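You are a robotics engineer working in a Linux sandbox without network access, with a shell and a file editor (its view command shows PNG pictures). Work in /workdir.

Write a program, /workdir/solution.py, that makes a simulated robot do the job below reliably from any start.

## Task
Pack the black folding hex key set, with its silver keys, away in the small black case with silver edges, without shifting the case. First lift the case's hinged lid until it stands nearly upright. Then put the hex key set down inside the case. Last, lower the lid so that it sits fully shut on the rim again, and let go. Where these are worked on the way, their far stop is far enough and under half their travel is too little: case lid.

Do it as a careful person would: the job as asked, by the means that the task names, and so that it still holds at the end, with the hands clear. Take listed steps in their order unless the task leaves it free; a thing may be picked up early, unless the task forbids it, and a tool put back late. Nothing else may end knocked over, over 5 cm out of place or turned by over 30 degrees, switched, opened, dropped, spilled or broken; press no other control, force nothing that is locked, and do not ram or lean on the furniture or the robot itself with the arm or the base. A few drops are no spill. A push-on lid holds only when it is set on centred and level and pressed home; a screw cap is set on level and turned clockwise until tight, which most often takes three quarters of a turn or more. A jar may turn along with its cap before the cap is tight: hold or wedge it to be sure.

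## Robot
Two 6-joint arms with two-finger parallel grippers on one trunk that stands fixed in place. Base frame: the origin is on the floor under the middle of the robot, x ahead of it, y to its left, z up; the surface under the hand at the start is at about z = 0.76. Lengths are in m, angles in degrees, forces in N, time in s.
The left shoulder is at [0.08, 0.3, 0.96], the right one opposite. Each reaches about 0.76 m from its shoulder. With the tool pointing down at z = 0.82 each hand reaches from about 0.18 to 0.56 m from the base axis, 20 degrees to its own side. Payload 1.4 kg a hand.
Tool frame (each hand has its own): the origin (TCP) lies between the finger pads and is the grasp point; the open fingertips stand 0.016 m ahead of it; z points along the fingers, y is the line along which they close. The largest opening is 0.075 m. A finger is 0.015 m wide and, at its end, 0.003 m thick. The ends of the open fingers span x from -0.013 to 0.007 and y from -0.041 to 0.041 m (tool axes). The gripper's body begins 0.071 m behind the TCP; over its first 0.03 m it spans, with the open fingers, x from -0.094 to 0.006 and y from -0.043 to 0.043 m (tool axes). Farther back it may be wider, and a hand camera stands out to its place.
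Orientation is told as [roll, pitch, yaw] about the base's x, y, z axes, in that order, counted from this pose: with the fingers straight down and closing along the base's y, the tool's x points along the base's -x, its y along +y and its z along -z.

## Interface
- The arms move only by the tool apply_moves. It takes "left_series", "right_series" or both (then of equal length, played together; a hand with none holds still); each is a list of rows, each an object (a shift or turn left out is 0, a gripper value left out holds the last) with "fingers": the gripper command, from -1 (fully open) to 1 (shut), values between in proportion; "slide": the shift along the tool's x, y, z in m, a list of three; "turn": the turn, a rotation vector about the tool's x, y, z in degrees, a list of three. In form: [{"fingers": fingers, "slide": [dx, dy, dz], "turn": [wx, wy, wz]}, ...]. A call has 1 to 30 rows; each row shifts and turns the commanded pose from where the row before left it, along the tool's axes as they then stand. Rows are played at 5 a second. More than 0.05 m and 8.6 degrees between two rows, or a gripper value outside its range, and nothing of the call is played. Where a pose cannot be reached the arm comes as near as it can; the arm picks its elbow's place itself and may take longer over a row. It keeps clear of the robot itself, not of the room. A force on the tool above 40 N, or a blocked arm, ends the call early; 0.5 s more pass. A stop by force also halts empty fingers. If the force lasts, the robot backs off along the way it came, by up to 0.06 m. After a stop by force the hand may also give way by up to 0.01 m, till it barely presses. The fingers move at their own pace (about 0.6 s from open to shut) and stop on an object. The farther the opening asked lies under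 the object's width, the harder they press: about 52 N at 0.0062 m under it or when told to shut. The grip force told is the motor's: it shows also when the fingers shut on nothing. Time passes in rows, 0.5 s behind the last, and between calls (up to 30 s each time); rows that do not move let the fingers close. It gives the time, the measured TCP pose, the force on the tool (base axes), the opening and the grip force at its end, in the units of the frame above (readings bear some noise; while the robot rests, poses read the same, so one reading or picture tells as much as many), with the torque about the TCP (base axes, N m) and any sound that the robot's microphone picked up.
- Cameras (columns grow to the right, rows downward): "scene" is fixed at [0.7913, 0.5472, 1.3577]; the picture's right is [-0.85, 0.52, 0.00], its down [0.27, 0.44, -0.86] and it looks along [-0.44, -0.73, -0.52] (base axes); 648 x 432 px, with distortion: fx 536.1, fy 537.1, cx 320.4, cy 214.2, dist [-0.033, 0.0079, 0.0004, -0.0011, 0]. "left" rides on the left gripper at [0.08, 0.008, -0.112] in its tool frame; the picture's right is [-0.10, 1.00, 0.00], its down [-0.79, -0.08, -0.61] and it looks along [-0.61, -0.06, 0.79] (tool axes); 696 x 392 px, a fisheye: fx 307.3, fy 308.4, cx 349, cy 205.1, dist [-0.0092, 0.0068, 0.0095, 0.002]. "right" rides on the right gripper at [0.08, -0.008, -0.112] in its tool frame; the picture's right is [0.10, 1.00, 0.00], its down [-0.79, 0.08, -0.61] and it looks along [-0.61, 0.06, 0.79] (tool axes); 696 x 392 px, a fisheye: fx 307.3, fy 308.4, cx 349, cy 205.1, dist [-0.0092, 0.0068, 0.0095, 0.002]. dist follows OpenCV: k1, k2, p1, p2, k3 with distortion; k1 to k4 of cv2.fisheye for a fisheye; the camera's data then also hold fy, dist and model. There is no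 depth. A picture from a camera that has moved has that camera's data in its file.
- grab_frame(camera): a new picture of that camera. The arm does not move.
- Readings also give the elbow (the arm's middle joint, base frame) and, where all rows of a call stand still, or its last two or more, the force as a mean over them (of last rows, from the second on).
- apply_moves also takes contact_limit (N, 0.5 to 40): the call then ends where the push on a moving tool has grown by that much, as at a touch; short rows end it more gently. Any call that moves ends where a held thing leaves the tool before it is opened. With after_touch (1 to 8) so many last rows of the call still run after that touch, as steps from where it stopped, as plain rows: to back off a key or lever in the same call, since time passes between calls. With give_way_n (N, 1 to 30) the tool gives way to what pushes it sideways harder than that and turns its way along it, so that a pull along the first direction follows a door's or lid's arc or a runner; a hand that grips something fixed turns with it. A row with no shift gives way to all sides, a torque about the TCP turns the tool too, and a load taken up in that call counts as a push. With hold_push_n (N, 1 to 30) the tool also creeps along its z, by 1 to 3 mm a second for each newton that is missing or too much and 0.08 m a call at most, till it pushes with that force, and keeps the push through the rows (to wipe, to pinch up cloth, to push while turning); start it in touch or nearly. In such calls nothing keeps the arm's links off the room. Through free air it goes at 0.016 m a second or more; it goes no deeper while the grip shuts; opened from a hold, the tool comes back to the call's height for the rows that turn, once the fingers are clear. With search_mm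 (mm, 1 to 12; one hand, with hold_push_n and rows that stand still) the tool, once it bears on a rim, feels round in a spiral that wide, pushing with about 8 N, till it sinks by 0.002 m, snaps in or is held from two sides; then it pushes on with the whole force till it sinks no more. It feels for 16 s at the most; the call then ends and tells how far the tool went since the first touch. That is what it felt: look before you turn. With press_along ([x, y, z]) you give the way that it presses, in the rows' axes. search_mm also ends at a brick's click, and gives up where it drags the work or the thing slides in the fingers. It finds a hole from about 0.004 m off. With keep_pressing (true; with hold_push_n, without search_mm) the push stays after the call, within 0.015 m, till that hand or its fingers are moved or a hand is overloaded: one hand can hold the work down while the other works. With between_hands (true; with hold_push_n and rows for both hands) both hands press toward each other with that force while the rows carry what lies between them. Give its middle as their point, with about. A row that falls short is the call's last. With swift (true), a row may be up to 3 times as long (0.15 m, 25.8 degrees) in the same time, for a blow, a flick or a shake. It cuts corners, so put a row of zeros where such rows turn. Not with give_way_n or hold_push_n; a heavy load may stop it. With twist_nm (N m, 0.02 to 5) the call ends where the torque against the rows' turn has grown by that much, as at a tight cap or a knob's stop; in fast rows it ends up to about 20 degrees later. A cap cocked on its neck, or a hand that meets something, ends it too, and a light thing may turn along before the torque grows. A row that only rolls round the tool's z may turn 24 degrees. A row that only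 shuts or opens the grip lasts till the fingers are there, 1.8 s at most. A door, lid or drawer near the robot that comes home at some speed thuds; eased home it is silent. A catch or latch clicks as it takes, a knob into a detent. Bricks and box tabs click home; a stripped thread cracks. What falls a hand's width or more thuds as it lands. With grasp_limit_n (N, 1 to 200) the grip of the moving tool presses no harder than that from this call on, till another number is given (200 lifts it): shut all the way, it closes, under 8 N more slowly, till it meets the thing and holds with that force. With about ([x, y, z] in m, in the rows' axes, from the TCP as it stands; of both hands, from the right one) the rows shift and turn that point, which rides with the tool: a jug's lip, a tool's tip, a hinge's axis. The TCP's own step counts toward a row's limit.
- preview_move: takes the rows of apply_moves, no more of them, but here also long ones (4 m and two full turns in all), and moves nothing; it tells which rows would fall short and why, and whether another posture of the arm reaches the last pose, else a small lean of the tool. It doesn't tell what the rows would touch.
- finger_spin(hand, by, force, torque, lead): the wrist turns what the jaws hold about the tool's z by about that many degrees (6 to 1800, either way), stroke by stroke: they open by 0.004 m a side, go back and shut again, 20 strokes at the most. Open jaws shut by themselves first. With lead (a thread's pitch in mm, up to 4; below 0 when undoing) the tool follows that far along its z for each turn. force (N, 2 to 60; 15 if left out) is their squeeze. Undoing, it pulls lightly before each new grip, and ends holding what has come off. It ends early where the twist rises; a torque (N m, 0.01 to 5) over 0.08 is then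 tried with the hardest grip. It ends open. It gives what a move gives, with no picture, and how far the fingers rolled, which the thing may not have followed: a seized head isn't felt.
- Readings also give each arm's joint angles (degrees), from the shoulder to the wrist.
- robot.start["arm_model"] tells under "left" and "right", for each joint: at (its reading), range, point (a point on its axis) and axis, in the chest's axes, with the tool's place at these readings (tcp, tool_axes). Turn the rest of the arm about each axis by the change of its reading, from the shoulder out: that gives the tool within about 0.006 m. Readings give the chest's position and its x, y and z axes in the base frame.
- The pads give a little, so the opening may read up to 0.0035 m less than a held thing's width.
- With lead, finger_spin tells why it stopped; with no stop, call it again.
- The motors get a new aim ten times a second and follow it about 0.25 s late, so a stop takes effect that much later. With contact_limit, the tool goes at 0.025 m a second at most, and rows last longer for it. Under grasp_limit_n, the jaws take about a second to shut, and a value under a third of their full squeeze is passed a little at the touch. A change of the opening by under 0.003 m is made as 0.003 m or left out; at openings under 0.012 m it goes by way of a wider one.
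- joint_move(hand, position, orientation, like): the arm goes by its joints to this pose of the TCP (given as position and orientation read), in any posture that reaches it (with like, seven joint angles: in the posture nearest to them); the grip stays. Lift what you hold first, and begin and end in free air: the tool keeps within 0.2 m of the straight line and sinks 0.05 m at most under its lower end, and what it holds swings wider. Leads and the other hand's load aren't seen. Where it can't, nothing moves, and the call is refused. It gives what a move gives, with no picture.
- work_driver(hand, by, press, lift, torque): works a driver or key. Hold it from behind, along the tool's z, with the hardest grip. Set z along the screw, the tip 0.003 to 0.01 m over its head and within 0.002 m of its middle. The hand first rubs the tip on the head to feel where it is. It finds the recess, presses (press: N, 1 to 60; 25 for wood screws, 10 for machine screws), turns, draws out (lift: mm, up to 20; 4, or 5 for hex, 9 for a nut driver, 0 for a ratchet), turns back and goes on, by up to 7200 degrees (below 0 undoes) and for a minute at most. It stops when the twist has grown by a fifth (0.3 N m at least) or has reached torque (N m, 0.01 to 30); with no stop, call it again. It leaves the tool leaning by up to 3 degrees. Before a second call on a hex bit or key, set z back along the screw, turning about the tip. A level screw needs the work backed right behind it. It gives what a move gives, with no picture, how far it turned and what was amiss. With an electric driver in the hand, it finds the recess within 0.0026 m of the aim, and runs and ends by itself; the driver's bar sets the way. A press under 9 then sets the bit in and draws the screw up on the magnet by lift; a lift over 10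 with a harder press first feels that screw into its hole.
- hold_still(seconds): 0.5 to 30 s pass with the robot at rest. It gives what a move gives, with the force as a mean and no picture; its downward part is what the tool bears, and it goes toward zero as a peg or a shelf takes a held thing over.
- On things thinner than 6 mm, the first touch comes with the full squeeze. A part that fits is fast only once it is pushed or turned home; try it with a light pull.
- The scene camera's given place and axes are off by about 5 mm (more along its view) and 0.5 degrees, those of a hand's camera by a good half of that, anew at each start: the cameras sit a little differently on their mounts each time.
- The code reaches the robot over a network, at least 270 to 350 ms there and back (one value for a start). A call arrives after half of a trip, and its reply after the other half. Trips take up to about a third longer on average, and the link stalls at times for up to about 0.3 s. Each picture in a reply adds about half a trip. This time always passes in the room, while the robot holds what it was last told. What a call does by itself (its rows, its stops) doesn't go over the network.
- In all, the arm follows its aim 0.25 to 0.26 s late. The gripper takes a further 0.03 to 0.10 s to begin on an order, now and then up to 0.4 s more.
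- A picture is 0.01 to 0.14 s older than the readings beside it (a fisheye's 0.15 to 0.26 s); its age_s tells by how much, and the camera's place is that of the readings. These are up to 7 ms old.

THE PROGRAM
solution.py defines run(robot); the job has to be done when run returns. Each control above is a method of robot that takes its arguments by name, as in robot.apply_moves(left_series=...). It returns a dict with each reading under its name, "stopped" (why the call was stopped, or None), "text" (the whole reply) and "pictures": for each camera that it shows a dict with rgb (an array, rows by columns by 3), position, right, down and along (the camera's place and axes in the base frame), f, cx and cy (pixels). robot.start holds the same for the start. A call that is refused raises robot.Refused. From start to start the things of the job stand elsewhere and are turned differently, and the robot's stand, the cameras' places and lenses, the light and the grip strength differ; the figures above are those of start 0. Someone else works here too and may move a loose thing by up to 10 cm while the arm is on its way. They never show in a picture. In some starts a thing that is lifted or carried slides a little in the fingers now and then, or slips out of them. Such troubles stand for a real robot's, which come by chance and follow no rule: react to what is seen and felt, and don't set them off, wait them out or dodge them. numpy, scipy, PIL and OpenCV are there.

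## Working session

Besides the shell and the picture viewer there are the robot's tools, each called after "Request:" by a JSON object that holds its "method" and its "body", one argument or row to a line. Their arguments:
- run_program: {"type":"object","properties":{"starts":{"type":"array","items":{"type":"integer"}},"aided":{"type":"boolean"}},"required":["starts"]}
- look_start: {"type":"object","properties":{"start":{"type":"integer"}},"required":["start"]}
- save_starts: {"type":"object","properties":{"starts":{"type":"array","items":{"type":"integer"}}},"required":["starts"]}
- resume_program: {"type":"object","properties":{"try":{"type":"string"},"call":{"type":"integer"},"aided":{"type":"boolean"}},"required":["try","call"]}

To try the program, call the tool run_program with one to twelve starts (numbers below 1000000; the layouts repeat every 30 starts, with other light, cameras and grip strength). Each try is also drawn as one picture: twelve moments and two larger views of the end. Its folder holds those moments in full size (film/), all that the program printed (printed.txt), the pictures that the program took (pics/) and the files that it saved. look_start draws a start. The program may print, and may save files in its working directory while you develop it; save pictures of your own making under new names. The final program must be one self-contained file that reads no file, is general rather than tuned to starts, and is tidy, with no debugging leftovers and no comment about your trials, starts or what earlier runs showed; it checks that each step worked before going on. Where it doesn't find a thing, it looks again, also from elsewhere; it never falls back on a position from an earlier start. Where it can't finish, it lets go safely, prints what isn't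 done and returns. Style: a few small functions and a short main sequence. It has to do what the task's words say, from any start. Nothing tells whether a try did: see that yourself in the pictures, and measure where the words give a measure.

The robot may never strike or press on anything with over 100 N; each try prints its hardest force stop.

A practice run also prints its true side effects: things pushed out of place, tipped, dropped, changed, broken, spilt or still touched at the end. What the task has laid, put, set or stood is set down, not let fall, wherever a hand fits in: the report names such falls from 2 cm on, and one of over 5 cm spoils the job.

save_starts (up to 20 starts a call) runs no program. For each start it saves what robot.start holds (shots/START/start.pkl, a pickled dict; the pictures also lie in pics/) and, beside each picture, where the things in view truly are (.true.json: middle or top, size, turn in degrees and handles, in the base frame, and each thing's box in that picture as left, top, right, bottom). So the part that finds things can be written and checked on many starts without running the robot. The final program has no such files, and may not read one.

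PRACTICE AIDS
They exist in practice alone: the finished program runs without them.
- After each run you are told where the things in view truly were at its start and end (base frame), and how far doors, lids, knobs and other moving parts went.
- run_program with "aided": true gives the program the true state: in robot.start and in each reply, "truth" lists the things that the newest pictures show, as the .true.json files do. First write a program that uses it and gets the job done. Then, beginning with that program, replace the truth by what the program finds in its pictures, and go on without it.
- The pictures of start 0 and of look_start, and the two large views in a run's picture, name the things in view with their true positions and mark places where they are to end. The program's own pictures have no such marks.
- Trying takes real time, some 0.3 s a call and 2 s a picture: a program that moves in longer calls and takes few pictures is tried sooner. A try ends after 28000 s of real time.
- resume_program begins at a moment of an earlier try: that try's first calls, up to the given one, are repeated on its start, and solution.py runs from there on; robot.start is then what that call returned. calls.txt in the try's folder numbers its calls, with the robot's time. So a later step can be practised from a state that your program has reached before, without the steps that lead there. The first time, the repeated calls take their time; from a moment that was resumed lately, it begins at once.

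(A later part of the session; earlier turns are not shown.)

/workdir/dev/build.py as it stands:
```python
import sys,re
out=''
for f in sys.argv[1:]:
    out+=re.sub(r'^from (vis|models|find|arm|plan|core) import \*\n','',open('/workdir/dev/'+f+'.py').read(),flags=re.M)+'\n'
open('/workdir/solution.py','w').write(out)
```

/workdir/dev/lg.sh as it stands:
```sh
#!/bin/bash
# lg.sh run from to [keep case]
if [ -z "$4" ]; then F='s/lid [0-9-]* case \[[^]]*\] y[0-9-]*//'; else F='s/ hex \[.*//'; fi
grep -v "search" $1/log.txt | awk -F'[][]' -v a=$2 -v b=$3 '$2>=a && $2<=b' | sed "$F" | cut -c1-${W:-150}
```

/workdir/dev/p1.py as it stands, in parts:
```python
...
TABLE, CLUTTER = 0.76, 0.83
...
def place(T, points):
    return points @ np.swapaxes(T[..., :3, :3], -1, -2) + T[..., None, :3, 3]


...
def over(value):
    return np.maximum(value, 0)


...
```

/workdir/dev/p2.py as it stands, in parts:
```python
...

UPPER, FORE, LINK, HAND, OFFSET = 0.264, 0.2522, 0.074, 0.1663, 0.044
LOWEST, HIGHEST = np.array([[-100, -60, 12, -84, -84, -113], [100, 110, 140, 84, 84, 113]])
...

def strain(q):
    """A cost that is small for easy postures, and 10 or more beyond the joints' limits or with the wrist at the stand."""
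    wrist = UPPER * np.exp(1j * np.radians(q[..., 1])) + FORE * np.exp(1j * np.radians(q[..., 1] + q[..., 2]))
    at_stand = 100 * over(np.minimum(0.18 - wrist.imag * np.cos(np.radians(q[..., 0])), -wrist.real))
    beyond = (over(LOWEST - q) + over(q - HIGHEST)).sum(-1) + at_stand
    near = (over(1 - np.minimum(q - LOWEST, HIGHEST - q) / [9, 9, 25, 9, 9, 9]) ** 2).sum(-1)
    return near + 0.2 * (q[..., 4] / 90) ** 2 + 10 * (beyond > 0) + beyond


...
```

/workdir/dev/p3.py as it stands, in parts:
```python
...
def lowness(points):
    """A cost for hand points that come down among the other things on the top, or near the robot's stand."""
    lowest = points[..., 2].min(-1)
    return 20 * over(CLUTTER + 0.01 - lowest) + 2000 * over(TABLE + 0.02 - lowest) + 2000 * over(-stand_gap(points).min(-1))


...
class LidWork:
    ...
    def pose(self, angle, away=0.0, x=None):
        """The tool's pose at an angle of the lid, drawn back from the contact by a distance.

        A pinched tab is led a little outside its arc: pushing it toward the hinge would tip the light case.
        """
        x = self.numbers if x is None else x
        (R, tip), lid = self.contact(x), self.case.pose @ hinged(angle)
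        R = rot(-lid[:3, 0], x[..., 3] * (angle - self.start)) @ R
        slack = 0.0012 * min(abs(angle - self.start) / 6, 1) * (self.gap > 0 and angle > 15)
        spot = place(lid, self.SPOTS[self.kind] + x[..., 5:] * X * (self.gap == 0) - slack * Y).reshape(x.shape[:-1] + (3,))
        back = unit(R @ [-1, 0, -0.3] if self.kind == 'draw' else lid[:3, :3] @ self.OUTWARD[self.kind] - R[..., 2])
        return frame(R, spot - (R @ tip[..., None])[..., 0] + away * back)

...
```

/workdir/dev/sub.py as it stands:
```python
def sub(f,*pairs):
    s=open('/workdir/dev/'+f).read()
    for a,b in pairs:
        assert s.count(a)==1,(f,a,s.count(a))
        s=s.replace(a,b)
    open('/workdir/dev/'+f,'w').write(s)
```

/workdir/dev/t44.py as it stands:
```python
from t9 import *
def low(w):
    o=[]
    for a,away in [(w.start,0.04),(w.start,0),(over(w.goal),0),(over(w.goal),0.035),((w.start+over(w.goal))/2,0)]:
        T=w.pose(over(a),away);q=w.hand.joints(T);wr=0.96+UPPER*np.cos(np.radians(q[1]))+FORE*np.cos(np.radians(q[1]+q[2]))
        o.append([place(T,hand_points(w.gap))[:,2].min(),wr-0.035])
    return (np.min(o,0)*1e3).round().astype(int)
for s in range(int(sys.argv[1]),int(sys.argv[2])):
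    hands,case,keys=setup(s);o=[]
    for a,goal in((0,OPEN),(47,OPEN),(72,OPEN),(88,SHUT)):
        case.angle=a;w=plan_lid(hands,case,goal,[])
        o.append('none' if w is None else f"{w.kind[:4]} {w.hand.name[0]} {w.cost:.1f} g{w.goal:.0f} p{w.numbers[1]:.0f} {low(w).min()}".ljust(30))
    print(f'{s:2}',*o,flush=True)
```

```bash
cd /workdir/dev; export OMP_NUM_THREADS=1 OPENBLAS_NUM_THREADS=1; cat > e.py <<'E'
from sub import sub
sub('p2.py',('''    """A cost that is small for easy postures, and 10 or more beyond the joints' limits or with the wrist at the stand."""''',
'''    """A cost that is small for easy postures with the wrist well up, and 10 or more beyond the joints' limits or with the wrist at the stand."""'''),
('''    return near + 0.2 * (q[..., 4] / 90) ** 2 + 10 * (beyond > 0) + beyond
''','''    return near + 0.2 * (q[..., 4] / 90) ** 2 + sunk(SHOULDER + wrist.real - 0.035) + 10 * (beyond > 0) + beyond
'''),
('''def strain(q):''','''def sunk(height):
    """A cost for parts of the arm that come down toward the other things on the top."""
    return np.interp(height - CLUTTER, [-0.06, -0.01, 0.01, 0.035], [5, 3.5, 0.6, 0])


def strain(q):'''),
("UPPER, FORE, LINK, HAND, OFFSET = 0.264,","SHOULDER, UPPER, FORE, LINK, HAND, OFFSET = 0.96, 0.264,"))
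sub('p3.py',("    return 20 * over(CLUTTER + 0.01 - lowest) + 2000","    return sunk(lowest) + 2000"),
('''        slack = 0.0012 * min(abs(angle - self.start) / 6, 1) * (self.gap > 0 and angle > 15)
        spot = place(lid, self.SPOTS[self.kind] + x[..., 5:] * X * (self.gap == 0) - slack * Y)''',
'''        slack = 0.0012 * min(abs(angle - self.start) / 6, 1) * (self.gap > 0 and angle > 15)
        inward = 0.008 * np.sin(np.radians(angle)) ** 2 * (self.kind == 'lift')
        spot = place(lid, self.SPOTS[self.kind] + x[..., 5:] * X * (self.gap == 0) + (inward - slack) * Y)'''),
('''        A pinched tab is led a little outside its arc: pushing it toward the hinge would tip the light case.
''','''        Pushing the lid toward the hinge would tip the light case: so a pinched tab is led a little outside its arc,
        and lifting fingers keep away from the upright lid's edge.
'''))
E
python3 e.py; python3 t44.py 0 15 > /tmp/a.txt & python3 t44.py 15 30 > /tmp/b.txt; wait; cat /tmp/a.txt /tmp/b.txt
```

```text
 0 pinc l 1.6 g47 p50 865         lift l 0.0 g86 p11 865         lift l 0.0 g86 p14 880         push r 0.3 g-3 p25 858        
 1 pinc r 1.5 g47 p-23 867        lift l 0.2 g86 p10 865         lift l 0.1 g86 p4 866          push r 0.0 g-3 p57 868        
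 2 draw r 3.0 g86 p-58 841        lift r 0.9 g86 p5 856          lift r 0.3 g86 p4 866          push l 0.0 g-3 p37 869        
 3 pinc r 1.6 g47 p50 865         lift l 0.0 g86 p11 865         lift r 0.0 g86 p23 879         pinc r 1.7 g38 p48 911        
 4 pinc l 1.6 g47 p50 865         lift l 0.0 g86 p11 865         lift l 0.0 g86 p11 875         push r 0.6 g-3 p17 859        
 5 pinc r 1.5 g47 p-21 867        lift r 0.4 g86 p15 872         lift r 0.1 g86 p34 885         push l 0.0 g-3 p50 868        
 6 pinc l 1.6 g47 p50 865         lift l 0.0 g86 p11 866         lift l 0.0 g86 p26 895         push r 0.2 g-3 p31 866        
 7 pinc r 1.6 g47 p50 865         lift r 0.0 g86 p12 865         lift r 0.0 g86 p23 897         push l 1.3 g-3 p13 848        
 8 draw l 9.9 g86 p-83 784        draw l 3.7 g86 p-77 847        draw r 3.5 g86 p-78 849        push l 0.0 g-3 p39 869        
 9 draw r 2.1 g86 p-43 849        draw r 3.6 g86 p-68 849        lift r 1.8 g86 p10 867         push r 0.0 g-3 p36 869        
10 draw r 2.1 g86 p-48 849        draw r 3.6 g86 p-67 849        lift r 1.9 g86 p10 863         push r 0.0 g-3 p37 866        
11 pinc l 3.2 g47 p60 840         lift l 0.0 g86 p10 865         lift l 0.0 g86 p12 879         push r 0.5 g-3 p17 865        
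12 pinc l 1.6 g47 p50 865         lift l 0.0 g86 p13 867         lift l 0.0 g86 p30 884         push r 0.2 g-3 p46 869        
13 pinc r 1.6 g47 p50 865         lift r 0.0 g86 p11 865         lift r 0.0 g86 p9 873          push l 0.1 g-3 p31 868        
14 pinc l 1.6 g47 p50 865         lift r 0.0 g86 p10 865         lift r 0.0 g86 p7 871          push l 2.1 g-3 p27 842        
15 hook l 4.2 g47 p17 840         lift l 0.2 g86 p10 865         lift l 0.1 g86 p6 869          push l 0.2 g-3 p19 867        
16 pinc r 1.6 g47 p47 867         lift l 0.2 g86 p11 865         lift r 0.0 g86 p37 894         push l 0.2 g-3 p33 865        
17 pinc l 1.6 g47 p50 865         lift l 0.0 g86 p11 865         lift l 0.0 g86 p15 881         pinc l 2.5 g38 p74 863        
18 draw l 2.0 g86 p-49 849        lift r 1.5 g86 p5 856          lift r 0.8 g86 p14 863         push l 0.0 g-3 p54 869        
19 draw l 2.6 g86 p-58 841        lift r 0.3 g86 p10 865         lift r 0.1 g86 p21 866         push l 0.0 g-3 p44 868        
20 draw l 2.4 g86 p-56 844        draw l 3.5 g86 p-68 849        lift r 2.1 g86 p3 864          push l 0.0 g-3 p44 869        
21 pinc l 1.6 g47 p50 865         lift l 0.0 g86 p11 865         lift l 0.0 g86 p33 898         push r 0.1 g-3 p44 869        
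22 pinc l 1.6 g47 p50 865         lift l 0.0 g86 p12 865         lift l 0.0 g86 p30 898         push r 0.1 g-3 p51 869        
23 draw l 6.8 g86 p-69 813        draw l 3.5 g86 p-68 849        draw l 3.5 g86 p-79 849        push l 0.0 g-3 p29 868        
24 hook l 4.2 g47 p17 840         lift l 0.2 g86 p10 865         lift l 0.0 g86 p4 865          push r 0.0 g-3 p33 866        
25 draw r 3.6 g86 p-60 838        draw l 3.5 g86 p-69 849        draw l 3.6 g86 p-78 849        push l 0.0 g-3 p41 869        
26 draw r 2.2 g86 p-42 849        lift l 0.2 g86 p10 865         lift l 0.0 g86 p7 870          push r 0.0 g-3 p38 868        
27 draw r 2.1 g86 p-51 849        lift l 0.6 g86 p9 862          lift l 0.2 g86 p3 865          push r 0.0 g-3 p45 869        
28 draw l 3.7 g86 p-59 838        lift r 0.9 g86 p6 859          lift r 0.3 g86 p5 867          push l 0.0 g-3 p38 869        
29 pinc r 1.5 g47 p-22 867        lift r 0.9 g86 p15 870         lift r 0.3 g86 p27 873         push l 0.0 g-3 p50 869        
```

```bash
cd /workdir/dev; cat > e.py <<'E'
from sub import sub
sub('p2.py',("[5, 3.5, 0.6, 0]","[3.2, 2.6, 0.6, 0]"))
E
python3 e.py; cd ..; python3 dev/build.py p1 p2 p3 p4 d1; W=170 dev/lg.sh runs/028_start58 62 135 | grep -v "move\|travel" | cut -c1-140
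```

```text
[62] regrasp 21.9 left [-33.7 -45.6 0.3 12.0 13.6 -186.8 -331.5 -67.8]
[63] l grip 0.075 {} -> 0.075  hex [145.5 118.3 10.0] y-110 t0
[66] l hex  12 q0.71 [2.1 -9.3 -1.9 -0.2 -0.5 -0.6 -0.1 0.0] a0.0  hex [145.5 118.3 10.0] y-110 t0
[67] l grip 0.06220513908140353 {} -> 0.0619  hex [145.5 118.3 10.0] y-110 t0
[72] l hex  3 q0.64 [1.5 0.1 -0.8 -0.3 -0.2 -0.1 -0.2 0.0] a0.0  hex [145.5 118.3 10.0] y-110 t0
[76] l hex  3 q0.63 [1.6 -1.0 -0.2 -0.2 -0.1 -0.1 -0.2 0.0] a0.0  hex [145.5 118.3 10.0] y-110 t0
[80] l hex  3 q0.63 [1.0 -0.8 0.1 -0.2 -0.1 -0.1 -0.1 0.0] a0.0  hex [145.5 118.3 10.0] y-110 t0
[83] l grip 0 {} -> 0.0  hex [145.5 118.3 10.0] y-110 t0
[84] l grip 0.06220513908140353 {} -> 0.0619  hex [145.5 118.3 10.0] y-110 t0
[84] SAY putting the hex key set in: the fingers did not shut on the hex key set as it was seen
[85] pickplan left 84.4 [-29.9 -38.9 -0.7 12.0 0.0 0.9 48.2 -173.9 -12.9 -8.5]
[89] regrasp 25.2 left [-34.8 -45.5 0.2 12.0 19.1 -200.4 -274.1 -74.9]
[90] l grip 0.075 {} -> 0.075  hex [145.5 118.3 10.0] y-110 t0
[93] l hex  12 q0.73 [-2.2 0.9 -0.2 0.6 -0.0 0.1 0.2 0.0] a180.0  hex [145.5 118.3 10.0] y-110 t0
[94] l grip 0.06715515972526817 {} -> 0.0669  hex [145.5 118.3 10.0] y-110 t0
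[97] l hex  3 q0.62 [0.7 2.0 -0.4 -0.1 -0.2 -0.1 -0.1 0.0] a0.0  hex [145.5 118.3 10.0] y-110 t0
[101] l hex  3 q0.59 [2.4 -1.1 -0.2 -0.0 -0.1 -0.1 -0.0 0.0] a0.0  hex [145.5 118.3 10.0] y-110 t0
[105] l hex  3 q0.55 [-0.6 -0.7 -0.5 -0.0 -0.1 0.0 0.0 0.0] a0.0  hex [145.5 118.3 10.0] y-110 t0
[107] l grip 0 {} -> 0.0305  hex [162.2 105.6 13.0] y-91 t10
[109] STOP stopped in row 6 (left hand): the held thing left the tool; the commanded pose is now the measured one
[109] SAY putting the hex key set in: stopped in row 6 (left hand): the held thing left the tool; the commanded pose is now the measured one
[117] pickplan left 44.9 [-34.6 -45.5 0.8 11.7 0.0 -8.6 -36.4 -180.0 -14.8 -6.1]
[119] regrasp 20.0 left [-35.0 -45.6 0.1 11.4 5.7 -217.8 -306.1 -54.0]
[120] l grip 0.075 {} -> 0.0748  hex [163.1 115.0 10.0] y-84 t0
[123] l hex  12 q0.72 [-7.5 0.9 -0.1 0.4 0.1 0.0 0.1 0.0] a0.0  hex [163.1 115.0 10.0] y-84 t0
[124] l grip 0.05509089357707648 {} -> 0.0549  hex [163.1 115.0 10.0] y-84 t0
[127] l hex  3 q0.66 [-2.7 1.8 0.7 -0.1 0.2 0.2 0.0 0.0] a0.0  hex [163.1 115.0 10.0] y-84 t0
[131] l hex  3 q0.71 [-0.6 0.3 0.3 -0.0 0.1 0.1 0.0 0.0] a0.0  hex [163.1 115.0 10.0] y-84 t0
[135] l hex  3 q0.64 [0.0 1.3 1.1 0.0 0.1 -0.0 -0.0 0.0] a0.0  hex [163.1 115.0 10.0] y-84 t0
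```

Request:
{"method": "run_program", "body": {
  "starts": [62,67,73,74,76,78,79,81],
  "aided": true
}}

```text
start 62: the program ran to its end; ended at 349 s after 164 calls; force stops 0; side effects: none; picture: runs/029_start62/film.png
truly, at the start (base frame, m): case lid middle [0.641, -0.07, 0.861], turned to -0.0 degrees (shut 0.0, open 88.0); folding hex key set middle [0.443, -0.042, 0.77], turned -1.0 degrees; instrument case middle [0.641, -0.069, 0.805], turned 47.0 degrees; mode switch middle [0.491, -0.315, 0.823], slid to 0.0 (shut 0.0, open 0.016); cycle key middle [0.518, -0.286, 0.82], slid to -0.0 (shut 0.0, open 0.003); driver power switch middle [0.52, -0.345, 0.823], slid to 0.0 (shut 0.0, open 0.016); close key middle [0.541, -0.262, 0.82], slid to -0.0 (shut 0.0, open 0.003); steel base plate middle [0.39, -0.421, 0.766], turned -135.0 degrees; claw driver middle [0.537, -0.297, 0.788], turned -135.0 degrees; open key middle [0.564, -0.239, 0.82], slid to -0.0 (shut 0.0, open 0.003); printed wedge middle [0.347, -0.134, 0.764], turned -135.0 degrees; thickest hex key middle [0.446, -0.05, 0.779], turned to 3.8 degrees (shut 0.0, open 180.0); thick hex key middle [0.45, -0.043, 0.781], turned to 9.0 degrees (shut 0.0, open 180.0); thin hex key middle [0.454, -0.038, 0.782], turned to 13.0 degrees (shut 0.0, open 180.0); thinnest hex key middle [0.458, -0.034, 0.782], turned to 17.0 degrees (shut 0.0, open 180.0); wooden test cylinder middle [0.689, -0.343, 0.815], turned -135.0 degrees
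truly, at the end (base frame, m): case lid middle [0.639, -0.067, 0.861], turned to -0.0 degrees (shut 0.0, open 88.0); instrument case middle [0.639, -0.067, 0.805], turned 47.0 degrees; mode switch middle [0.491, -0.315, 0.823], slid to 0.0 (shut 0.0, open 0.016); cycle key middle [0.518, -0.286, 0.82], slid to -0.0 (shut 0.0, open 0.003); driver power switch middle [0.52, -0.345, 0.823], slid to 0.0 (shut 0.0, open 0.016); steel base plate middle [0.39, -0.421, 0.766], turned -135.0 degrees; close key middle [0.541, -0.262, 0.82], slid to -0.0 (shut 0.0, open 0.003); printed wedge middle [0.347, -0.134, 0.764], turned -135.0 degrees; claw driver middle [0.537, -0.297, 0.788], turned -135.0 degrees; open key middle [0.564, -0.239, 0.82], slid to -0.0 (shut 0.0, open 0.003); plain carton middle [0.449, -0.658, 1.02], turned -107.0 degrees; supply carton middle [0.458, -0.654, 0.894], turned -107.0 degrees; flat mailer middle [0.474, -0.576, 0.781], turned -107.0 degrees
truly, parts that move: case lid turns from 0 (shut) to 88 (open) degrees: -0 at the start, -0 to 88 on the way, -0 at the end; mode switch slides from 0 (shut) to 16 (open) mm: 0 at the start, 0 to 0 on the way, 0 at the end; cycle key slides from 0 (shut) to 3 (open) mm: -0 at the start, -0 to -0 on the way, -0 at the end; driver power switch slides from 0 (shut) to 16 (open) mm: 0 at the start, 0 to 0 on the way, 0 at the end; close key slides from 0 (shut) to 3 (open) mm: -0 at the start, -0 to -0 on the way, -0 at the end; open key slides from 0 (shut) to 3 (open) mm: -0 at the start, -0 to -0 on the way, -0 at the end; thickest hex key turns from 0 (shut) to 180 (open) degrees: 3.8 at the start, -0 to 3.8 on the way, -0 at the end; thick hex key turns from 0 (shut) to 180 (open) degrees: 9 at the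 start, 6.8 to 9 on the way, 6.8 at the end

start 67: the program ran to its end; ended at 373 s after 166 calls; force stops 0; side effects: none; picture: runs/029_start67/film.png
truly, at the start (base frame, m): case lid middle [0.672, 0.057, 0.861], turned to -0.0 degrees (shut 0.0, open 88.0); folding hex key set middle [0.46, 0.1, 0.77], turned -162.0 degrees; instrument case middle [0.672, 0.057, 0.805], turned -54.0 degrees; mode switch middle [0.42, -0.315, 0.823], slid to 0.0 (shut 0.0, open 0.016); cycle key middle [0.447, -0.286, 0.82], slid to -0.0 (shut 0.0, open 0.003); driver power switch middle [0.45, -0.345, 0.823], slid to 0.0 (shut 0.0, open 0.016); close key middle [0.47, -0.262, 0.82], slid to -0.0 (shut 0.0, open 0.003); claw driver middle [0.467, -0.297, 0.788], turned -135.0 degrees; open key middle [0.494, -0.239, 0.82], slid to -0.0 (shut 0.0, open 0.003); steel base plate middle [0.319, -0.421, 0.766], turned -135.0 degrees; thickest hex key middle [0.454, 0.106, 0.779], turned to 3.8 degrees (shut 0.0, open 180.0); wooden test cylinder middle [0.619, -0.343, 0.815], turned -135.0 degrees; thick hex key middle [0.452, 0.099, 0.781], turned to 9.0 degrees (shut 0.0, open 180.0); thin hex key middle [0.45, 0.093, 0.782], turned to 13.0 degrees (shut 0.0, open 180.0); printed wedge middle [0.276, -0.134, 0.764], turned -135.0 degrees; thinnest hex key middle [0.448, 0.087, 0.782], turned to 17.0 degrees (shut 0.0, open 180.0)
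truly, at the end (base frame, m): case lid middle [0.671, 0.058, 0.861], turned to -0.0 degrees (shut 0.0, open 88.0); instrument case middle [0.671, 0.058, 0.805], turned -54.0 degrees; mode switch middle [0.42, -0.315, 0.823], slid to 0.0 (shut 0.0, open 0.016); cycle key middle [0.447, -0.286, 0.82], slid to -0.0 (shut 0.0, open 0.003); driver power switch middle [0.45, -0.345, 0.823], slid to 0.0 (shut 0.0, open 0.016); close key middle [0.47, -0.262, 0.82], slid to -0.0 (shut 0.0, open 0.003); open key middle [0.494, -0.239, 0.82], slid to -0.0 (shut 0.0, open 0.003); claw driver middle [0.467, -0.297, 0.788], turned -135.0 degrees; steel base plate middle [0.319, -0.421, 0.766], turned -135.0 degrees; printed wedge middle [0.276, -0.134, 0.764], turned -135.0 degrees; plain carton middle [0.378, -0.658, 1.02], turned -107.0 degrees; supply carton middle [0.388, -0.654, 0.894], turned -107.0 degrees; wooden test cylinder middle [0.619, -0.343, 0.815], turned -135.0 degrees; flat mailer middle [0.403, -0.576, 0.781], turned -107.0 degrees; driver mains cord middle [0.667, -0.416, 0.917]
truly, parts that move: case lid turns from 0 (shut) to 88 (open) degrees: -0 at the start, -0 to 86.9 on the way, -0 at the end; mode switch slides from 0 (shut) to 16 (open) mm: 0 at the start, 0 to 0 on the way, 0 at the end; cycle key slides from 0 (shut) to 3 (open) mm: -0 at the start, -0 to -0 on the way, -0 at the end; driver power switch slides from 0 (shut) to 16 (open) mm: 0 at the start, 0 to 0 on the way, 0 at the end; close key slides from 0 (shut) to 3 (open) mm: -0 at the start, -0 to -0 on the way, -0 at the end; open key slides from 0 (shut) to 3 (open) mm: -0 at the start, -0 to -0 on the way, -0 at the end; thickest hex key turns from 0 (shut) to 180 (open) degrees: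 3.8 at the start, -0 to 3.8 on the way, -0 at the end; thick hex key turns from 0 (shut) to 180 (open) degrees: 9 at the start, 6.5 to 9 on the way, 6.5 at the end

start 73: the program ran to its end; ended at 879 s after 226 calls; force stops 0; side effects: none; picture: runs/029_start73/film.png
truly, at the start (base frame, m): case lid middle [0.589, -0.03, 0.861], turned to -0.0 degrees (shut 0.0, open 88.0); folding hex key set middle [0.61, 0.122, 0.77], turned -18.0 degrees; instrument case middle [0.589, -0.03, 0.805], turned -30.0 degrees; mode switch middle [0.455, -0.351, 0.823], slid to 0.0 (shut 0.0, open 0.016); cycle key middle [0.482, -0.321, 0.82], slid to -0.0 (shut 0.0, open 0.003); close key middle [0.506, -0.298, 0.82], slid to -0.0 (shut 0.0, open 0.003); driver power switch middle [0.485, -0.38, 0.823], slid to 0.0 (shut 0.0, open 0.016); claw driver middle [0.502, -0.332, 0.788], turned -135.0 degrees; open key middle [0.529, -0.274, 0.82], slid to -0.0 (shut 0.0, open 0.003); printed wedge middle [0.312, -0.169, 0.764], turned -135.0 degrees; steel base plate middle [0.354, -0.456, 0.766], turned -135.0 degrees; wooden test cylinder middle [0.654, -0.378, 0.815], turned -135.0 degrees; thickest hex key middle [0.611, 0.114, 0.779], turned to 3.8 degrees (shut 0.0, open 180.0); thick hex key middle [0.617, 0.119, 0.781], turned to 9.0 degrees (shut 0.0, open 180.0); thin hex key middle [0.622, 0.122, 0.782], turned to 13.0 degrees (shut 0.0, open 180.0); thinnest hex key middle [0.626, 0.126, 0.782], turned to 17.0 degrees (shut 0.0, open 180.0)
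truly, at the end (base frame, m): case lid middle [0.595, 0.094, 0.888], turned to 88.0 degrees (shut 0.0, open 88.0); folding hex key set middle [0.61, 0.122, 0.77], turned -18.0 degrees; instrument case middle [0.572, 0.053, 0.805], turned -29.0 degrees; mode switch middle [0.455, -0.351, 0.823], slid to 0.0 (shut 0.0, open 0.016); cycle key middle [0.482, -0.321, 0.82], slid to -0.0 (shut 0.0, open 0.003); driver power switch middle [0.485, -0.38, 0.823], slid to 0.0 (shut 0.0, open 0.016); close key middle [0.506, -0.298, 0.82], slid to -0.0 (shut 0.0, open 0.003); printed wedge middle [0.312, -0.169, 0.764], turned -135.0 degrees; open key middle [0.529, -0.274, 0.82], slid to -0.0 (shut 0.0, open 0.003); steel base plate middle [0.354, -0.456, 0.766], turned -135.0 degrees; claw driver middle [0.502, -0.332, 0.788], turned -135.0 degrees; plain carton middle [0.413, -0.694, 1.02], turned -107.0 degrees
truly, parts that move: case lid turns from 0 (shut) to 88 (open) degrees: -0 at the start, -0 to 88 on the way, 88 at the end; mode switch slides from 0 (shut) to 16 (open) mm: 0 at the start, 0 to 0 on the way, 0 at the end; cycle key slides from 0 (shut) to 3 (open) mm: -0 at the start, -0 to -0 on the way, -0 at the end; close key slides from 0 (shut) to 3 (open) mm: -0 at the start, -0 to -0 on the way, -0 at the end; driver power switch slides from 0 (shut) to 16 (open) mm: 0 at the start, 0 to 0 on the way, 0 at the end; open key slides from 0 (shut) to 3 (open) mm: -0 at the start, -0 to -0 on the way, -0 at the end; thickest hex key turns from 0 (shut) to 180 (open) degrees: 3.8 at the start, 3.8 to 3.8 on the way, 3.8 at the end; thick hex key turns from 0 (shut) to 180 (open) degrees: 9 at the start, 9 to 9 on the way, 9 at the end
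not done: putting the hex key set in, shutting the lid

start 74: the program ran to its end; ended at 378 s after 174 calls; force stops 0; side effects: none; picture: runs/029_start74/film.png
truly, at the start (base frame, m): case lid middle [0.649, 0.075, 0.861], turned to -0.0 degrees (shut 0.0, open 88.0); folding hex key set middle [0.665, 0.285, 0.77], turned 20.0 degrees; instrument case middle [0.649, 0.075, 0.805], turned -71.0 degrees; mode switch middle [0.42, -0.315, 0.823], slid to 0.0 (shut 0.0, open 0.016); cycle key middle [0.447, -0.286, 0.82], slid to -0.0 (shut 0.0, open 0.003); driver power switch middle [0.45, -0.345, 0.823], slid to 0.0 (shut 0.0, open 0.016); close key middle [0.47, -0.262, 0.82], slid to -0.0 (shut 0.0, open 0.003); claw driver middle [0.467, -0.297, 0.788], turned -135.0 degrees; open key middle [0.494, -0.239, 0.82], slid to -0.0 (shut 0.0, open 0.003); steel base plate middle [0.319, -0.421, 0.766], turned -135.0 degrees; wooden test cylinder middle [0.619, -0.343, 0.815], turned -135.0 degrees; printed wedge middle [0.276, -0.134, 0.764], turned -135.0 degrees; thickest hex key middle [0.672, 0.28, 0.779], turned to 3.8 degrees (shut 0.0, open 180.0); thick hex key middle [0.673, 0.287, 0.781], turned to 9.0 degrees (shut 0.0, open 180.0); thin hex key middle [0.674, 0.293, 0.782], turned to 13.0 degrees (shut 0.0, open 180.0); driver mains cord middle [0.667, -0.416, 0.917]
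truly, at the end (base frame, m): case lid middle [0.649, 0.076, 0.861], turned to -0.0 degrees (shut 0.0, open 88.0); instrument case middle [0.649, 0.076, 0.805], turned -71.0 degrees; mode switch middle [0.42, -0.315, 0.823], slid to 0.0 (shut 0.0, open 0.016); cycle key middle [0.447, -0.286, 0.82], slid to -0.0 (shut 0.0, open 0.003); driver power switch middle [0.45, -0.345, 0.823], slid to 0.0 (shut 0.0, open 0.016); close key middle [0.47, -0.262, 0.82], slid to -0.0 (shut 0.0, open 0.003); open key middle [0.494, -0.239, 0.82], slid to -0.0 (shut 0.0, open 0.003); steel base plate middle [0.319, -0.421, 0.766], turned -135.0 degrees; claw driver middle [0.467, -0.297, 0.788], turned -135.0 degrees; plain carton middle [0.378, -0.658, 1.02], turned -107.0 degrees; supply carton middle [0.388, -0.654, 0.894], turned -107.0 degrees; flat mailer middle [0.403, -0.576, 0.781], turned -107.0 degrees; wooden test cylinder middle [0.619, -0.343, 0.815], turned -135.0 degrees; driver mains cord middle [0.667, -0.416, 0.917]
truly, parts that move: case lid turns from 0 (shut) to 88 (open) degrees: -0 at the start, -0 to 88 on the way, -0 at the end; mode switch slides from 0 (shut) to 16 (open) mm: 0 at the start, 0 to 0 on the way, 0 at the end; cycle key slides from 0 (shut) to 3 (open) mm: -0 at the start, -0 to -0 on the way, -0 at the end; driver power switch slides from 0 (shut) to 16 (open) mm: 0 at the start, 0 to 0 on the way, 0 at the end; close key slides from 0 (shut) to 3 (open) mm: -0 at the start, -0 to -0 on the way, -0 at the end; open key slides from 0 (shut) to 3 (open) mm: -0 at the start, -0 to -0 on the way, -0 at the end; thickest hex key turns from 0 (shut) to 180 (open) degrees: 3.8 at the start, -0 to 3.8 on the way, -0 at the end; thick hex key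 turns from 0 (shut) to 180 (open) degrees: 9 at the start, 6.2 to 9 on the way, 6.2 at the end

start 76: the program ran to its end; ended at 491 s after 183 calls; force stops 0; side effects: none; picture: runs/029_start76/film.png
truly, at the start (base frame, m): case lid middle [0.442, -0.029, 0.861], turned to -0.0 degrees (shut 0.0, open 88.0); folding hex key set middle [0.308, -0.088, 0.77], turned -167.0 degrees; instrument case middle [0.442, -0.029, 0.805], turned -71.0 degrees; cycle key middle [0.412, -0.321, 0.82], slid to -0.0 (shut 0.0, open 0.003); close key middle [0.435, -0.298, 0.82], slid to -0.0 (shut 0.0, open 0.003); mode switch middle [0.385, -0.351, 0.823], slid to 0.0 (shut 0.0, open 0.016); open key middle [0.458, -0.274, 0.82], slid to -0.0 (shut 0.0, open 0.003); driver power switch middle [0.414, -0.38, 0.823], slid to 0.0 (shut 0.0, open 0.016); claw driver middle [0.431, -0.332, 0.788], turned -135.0 degrees; wooden test cylinder middle [0.583, -0.378, 0.815], turned -135.0 degrees; steel base plate middle [0.284, -0.456, 0.766], turned -135.0 degrees; printed wedge middle [0.241, -0.169, 0.764], turned -135.0 degrees; thinnest hex key middle [0.295, -0.1, 0.782], turned to 17.0 degrees (shut 0.0, open 180.0); thin hex key middle [0.298, -0.095, 0.782], turned to 13.0 degrees (shut 0.0, open 180.0); thick hex key middle [0.3, -0.089, 0.781], turned to 9.0 degrees (shut 0.0, open 180.0); thickest hex key middle [0.302, -0.082, 0.779], turned to 3.8 degrees (shut 0.0, open 180.0)
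truly, at the end (base frame, m): case lid middle [0.484, 0.032, 0.861], turned to -0.0 degrees (shut 0.0, open 88.0); instrument case middle [0.484, 0.032, 0.805], turned -81.0 degrees; mode switch middle [0.385, -0.351, 0.823], slid to 0.0 (shut 0.0, open 0.016); cycle key middle [0.412, -0.321, 0.82], slid to -0.0 (shut 0.0, open 0.003); driver power switch middle [0.414, -0.38, 0.823], slid to 0.0 (shut 0.0, open 0.016); close key middle [0.435, -0.298, 0.82], slid to -0.0 (shut 0.0, open 0.003); open key middle [0.458, -0.274, 0.82], slid to -0.0 (shut 0.0, open 0.003); claw driver middle [0.431, -0.332, 0.788], turned -135.0 degrees; printed wedge middle [0.241, -0.169, 0.764], turned -135.0 degrees; steel base plate middle [0.284, -0.456, 0.766], turned -135.0 degrees; plain carton middle [0.342, -0.694, 1.02], turned -107.0 degrees; wooden test cylinder middle [0.583, -0.378, 0.815], turned -135.0 degrees; driver mains cord middle [0.631, -0.451, 0.917]; supply carton middle [0.352, -0.689, 0.894], turned -107.0 degrees; flat mailer middle [0.368, -0.612, 0.781], turned -107.0 degrees
truly, parts that move: case lid turns from 0 (shut) to 88 (open) degrees: -0 at the start, -0 to 88 on the way, -0 at the end; cycle key slides from 0 (shut) to 3 (open) mm: -0 at the start, -0 to -0 on the way, -0 at the end; close key slides from 0 (shut) to 3 (open) mm: -0 at the start, -0 to -0 on the way, -0 at the end; mode switch slides from 0 (shut) to 16 (open) mm: 0 at the start, 0 to 0 on the way, 0 at the end; open key slides from 0 (shut) to 3 (open) mm: -0 at the start, -0 to -0 on the way, -0 at the end; driver power switch slides from 0 (shut) to 16 (open) mm: 0 at the start, 0 to 0 on the way, 0 at the end; thinnest hex key turns from 0 (shut) to 180 (open) degrees: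 17 at the start, 16.2 to 17 on the way, 16.2 at the end; thin hex key turns from 0 (shut) to 180 (open) degrees: 13 at the start, 11.7 to 13 on the way, 11.7 at the end

start 78: the program ran to its end; ended at 385 s after 162 calls; force stops 0; side effects: none; picture: runs/029_start78/film.png
truly, at the start (base frame, m): case lid middle [0.532, 0.017, 0.861], turned to -0.0 degrees (shut 0.0, open 88.0); folding hex key set middle [0.391, -0.057, 0.77], turned -123.0 degrees; instrument case middle [0.532, 0.017, 0.805], turned 72.0 degrees; cycle key middle [0.412, -0.321, 0.82], slid to -0.0 (shut 0.0, open 0.003); close key middle [0.435, -0.298, 0.82], slid to -0.0 (shut 0.0, open 0.003); mode switch middle [0.385, -0.351, 0.823], slid to 0.0 (shut 0.0, open 0.016); open key middle [0.458, -0.274, 0.82], slid to -0.0 (shut 0.0, open 0.003); driver power switch middle [0.414, -0.38, 0.823], slid to 0.0 (shut 0.0, open 0.016); claw driver middle [0.431, -0.332, 0.788], turned -135.0 degrees; wooden test cylinder middle [0.583, -0.378, 0.815], turned -135.0 degrees; steel base plate middle [0.284, -0.456, 0.766], turned -135.0 degrees; printed wedge middle [0.241, -0.169, 0.764], turned -135.0 degrees; thinnest hex key middle [0.39, -0.074, 0.782], turned to 17.0 degrees (shut 0.0, open 180.0); thin hex key middle [0.389, -0.069, 0.782], turned to 13.0 degrees (shut 0.0, open 180.0); thick hex key middle [0.386, -0.063, 0.781], turned to 9.0 degrees (shut 0.0, open 180.0); thickest hex key middle [0.383, -0.057, 0.779], turned to 3.8 degrees (shut 0.0, open 180.0)
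truly, at the end (base frame, m): case lid middle [0.527, 0.021, 0.861], turned to -0.0 degrees (shut 0.0, open 88.0); instrument case middle [0.527, 0.021, 0.805], turned 70.0 degrees; mode switch middle [0.385, -0.351, 0.823], slid to 0.0 (shut 0.0, open 0.016); cycle key middle [0.412, -0.321, 0.82], slid to -0.0 (shut 0.0, open 0.003); driver power switch middle [0.414, -0.38, 0.823], slid to 0.0 (shut 0.0, open 0.016); close key middle [0.435, -0.298, 0.82], slid to -0.0 (shut 0.0, open 0.003); open key middle [0.458, -0.274, 0.82], slid to -0.0 (shut 0.0, open 0.003); claw driver middle [0.431, -0.332, 0.788], turned -135.0 degrees; printed wedge middle [0.241, -0.169, 0.764], turned -135.0 degrees; steel base plate middle [0.284, -0.456, 0.766], turned -135.0 degrees; plain carton middle [0.342, -0.694, 1.02], turned -107.0 degrees; wooden test cylinder middle [0.583, -0.378, 0.815], turned -135.0 degrees; driver mains cord middle [0.631, -0.451, 0.917]; supply carton middle [0.352, -0.689, 0.894], turned -107.0 degrees; flat mailer middle [0.368, -0.612, 0.781], turned -107.0 degrees
truly, parts that move: case lid turns from 0 (shut) to 88 (open) degrees: -0 at the start, -0 to 88 on the way, -0 at the end; cycle key slides from 0 (shut) to 3 (open) mm: -0 at the start, -0 to -0 on the way, -0 at the end; close key slides from 0 (shut) to 3 (open) mm: -0 at the start, -0 to -0 on the way, -0 at the end; mode switch slides from 0 (shut) to 16 (open) mm: 0 at the start, 0 to 0 on the way, 0 at the end; open key slides from 0 (shut) to 3 (open) mm: -0 at the start, -0 to -0 on the way, -0 at the end; driver power switch slides from 0 (shut) to 16 (open) mm: 0 at the start, 0 to 0 on the way, 0 at the end; thinnest hex key turns from 0 (shut) to 180 (open) degrees: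 17 at the start, 16.7 to 17 on the way, 16.7 at the end; thin hex key turns from 0 (shut) to 180 (open) degrees: 13 at the start, 12.5 to 13 on the way, 12.5 at the end

start 79: the program ran to its end; ended at 424 s after 186 calls; force stops 0; side effects: none; picture: runs/029_start79/film.png
truly, at the start (base frame, m): case lid middle [0.601, -0.072, 0.861], turned to -0.0 degrees (shut 0.0, open 88.0); folding hex key set middle [0.398, -0.009, 0.77], turned 1.0 degrees; instrument case middle [0.601, -0.072, 0.805], turned 28.0 degrees; mode switch middle [0.455, -0.351, 0.823], slid to 0.0 (shut 0.0, open 0.016); cycle key middle [0.482, -0.321, 0.82], slid to -0.0 (shut 0.0, open 0.003); close key middle [0.506, -0.298, 0.82], slid to -0.0 (shut 0.0, open 0.003); claw driver middle [0.502, -0.332, 0.788], turned -135.0 degrees; open key middle [0.529, -0.274, 0.82], slid to -0.0 (shut 0.0, open 0.003); steel base plate middle [0.354, -0.456, 0.766], turned -135.0 degrees; printed wedge middle [0.312, -0.169, 0.764], turned -135.0 degrees; wooden test cylinder middle [0.654, -0.378, 0.815], turned -135.0 degrees; thickest hex key middle [0.402, -0.016, 0.779], turned to 3.8 degrees (shut 0.0, open 180.0); thick hex key middle [0.406, -0.01, 0.781], turned to 9.0 degrees (shut 0.0, open 180.0); thin hex key middle [0.409, -0.004, 0.782], turned to 13.0 degrees (shut 0.0, open 180.0); thinnest hex key middle [0.413, 0.0, 0.782], turned to 17.0 degrees (shut 0.0, open 180.0); flat mailer middle [0.439, -0.612, 0.781], turned -107.0 degrees
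truly, at the end (base frame, m): case lid middle [0.597, -0.073, 0.861], turned to -0.0 degrees (shut 0.0, open 88.0); instrument case middle [0.597, -0.072, 0.805], turned 27.0 degrees; mode switch middle [0.455, -0.351, 0.823], slid to 0.0 (shut 0.0, open 0.016); cycle key middle [0.482, -0.321, 0.82], slid to -0.0 (shut 0.0, open 0.003); driver power switch middle [0.485, -0.38, 0.823], slid to 0.0 (shut 0.0, open 0.016); close key middle [0.506, -0.298, 0.82], slid to -0.0 (shut 0.0, open 0.003); printed wedge middle [0.312, -0.169, 0.764], turned -135.0 degrees; open key middle [0.529, -0.274, 0.82], slid to -0.0 (shut 0.0, open 0.003); steel base plate middle [0.354, -0.456, 0.766], turned -135.0 degrees; claw driver middle [0.502, -0.332, 0.788], turned -135.0 degrees; plain carton middle [0.413, -0.694, 1.02], turned -107.0 degrees
truly, parts that move: case lid turns from 0 (shut) to 88 (open) degrees: -0 at the start, -0 to 88 on the way, -0 at the end; mode switch slides from 0 (shut) to 16 (open) mm: 0 at the start, 0 to 0 on the way, 0 at the end; cycle key slides from 0 (shut) to 3 (open) mm: -0 at the start, -0 to -0 on the way, -0 at the end; close key slides from 0 (shut) to 3 (open) mm: -0 at the start, -0 to -0 on the way, -0 at the end; open key slides from 0 (shut) to 3 (open) mm: -0 at the start, -0 to -0 on the way, -0 at the end; thickest hex key turns from 0 (shut) to 180 (open) degrees: 3.8 at the start, 0 to 3.8 on the way, -0 at the end; thick hex key turns from 0 (shut) to 180 (open) degrees: 9 at the start, 7.2 to 9 on the way, 7.2 at the end; thin hex key turns from 0 (shut) to 180 (open) degrees: 13 at the start, 12.5 to 13 on the way, 12.5 at the end

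start 81: the program ran to its end; ended at 357 s after 162 calls; force stops 0; side effects: none; picture: runs/029_start81/film.png
truly, at the start (base frame, m): case lid middle [0.466, -0.167, 0.861], turned to -0.0 degrees (shut 0.0, open 88.0); folding hex key set middle [0.513, 0.016, 0.77], turned 157.0 degrees; instrument case middle [0.466, -0.168, 0.805], turned -142.0 degrees; mode switch middle [0.491, -0.386, 0.823], slid to 0.0 (shut 0.0, open 0.016); cycle key middle [0.518, -0.356, 0.82], slid to -0.0 (shut 0.0, open 0.003); close key middle [0.541, -0.333, 0.82], slid to -0.0 (shut 0.0, open 0.003); printed wedge middle [0.347, -0.204, 0.764], turned -135.0 degrees; open key middle [0.564, -0.31, 0.82], slid to -0.0 (shut 0.0, open 0.003); driver power switch middle [0.52, -0.416, 0.823], slid to 0.0 (shut 0.0, open 0.016); claw driver middle [0.537, -0.368, 0.788], turned -135.0 degrees; steel base plate middle [0.39, -0.491, 0.766], turned -135.0 degrees; thickest hex key middle [0.513, 0.024, 0.779], turned to 3.8 degrees (shut 0.0, open 180.0); thick hex key middle [0.507, 0.019, 0.781], turned to 9.0 degrees (shut 0.0, open 180.0); thin hex key middle [0.501, 0.016, 0.782], turned to 13.0 degrees (shut 0.0, open 180.0); thinnest hex key middle [0.496, 0.013, 0.782], turned to 17.0 degrees (shut 0.0, open 180.0); wooden test cylinder middle [0.689, -0.414, 0.815], turned -135.0 degrees
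truly, at the end (base frame, m): case lid middle [0.467, -0.167, 0.861], turned to -0.0 degrees (shut 0.0, open 88.0); folding hex key set middle [0.471, -0.172, 0.775], turned 42.0 degrees; instrument case middle [0.467, -0.167, 0.805], turned -143.0 degrees; printed wedge middle [0.347, -0.204, 0.764], turned -135.0 degrees; mode switch middle [0.491, -0.386, 0.823], slid to 0.0 (shut 0.0, open 0.016); cycle key middle [0.518, -0.356, 0.82], slid to -0.0 (shut 0.0, open 0.003); close key middle [0.541, -0.333, 0.82], slid to -0.0 (shut 0.0, open 0.003); driver power switch middle [0.52, -0.416, 0.823], slid to 0.0 (shut 0.0, open 0.016); thick hex key middle [0.477, -0.167, 0.785], turned to 7.5 degrees (shut 0.0, open 180.0); thickest hex key middle [0.479, -0.175, 0.782], turned to 0.1 degrees (shut 0.0, open 180.0); thin hex key middle [0.477, -0.161, 0.787], turned to 12.5 degrees (shut 0.0, open 180.0); thinnest hex key middle [0.476, -0.155, 0.787], turned to 16.7 degrees (shut 0.0, open 180.0); open key middle [0.564, -0.31, 0.82], slid to -0.0 (shut 0.0, open 0.003); steel base plate middle [0.39, -0.491, 0.766], turned -135.0 degrees; claw driver middle [0.537, -0.368, 0.788], turned -135.0 degrees
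truly, parts that move: case lid turns from 0 (shut) to 88 (open) degrees: -0 at the start, -0 to 88 on the way, -0 at the end; mode switch slides from 0 (shut) to 16 (open) mm: 0 at the start, 0 to 0 on the way, 0 at the end; cycle key slides from 0 (shut) to 3 (open) mm: -0 at the start, -0 to -0 on the way, -0 at the end; close key slides from 0 (shut) to 3 (open) mm: -0 at the start, -0 to -0 on the way, -0 at the end; open key slides from 0 (shut) to 3 (open) mm: -0 at the start, -0 to -0 on the way, -0 at the end; driver power switch slides from 0 (shut) to 16 (open) mm: 0 at the start, 0 to 0 on the way, 0 at the end; thickest hex key turns from 0 (shut) to 180 (open) degrees: 3.8 at the start, 0.1 to 3.8 on the way, 0.1 at the end; thick hex key turns from 0 (shut) to 180 (open) degrees: 9 at the start, 7.5 to 9 on the way, 7.5 at the end
```

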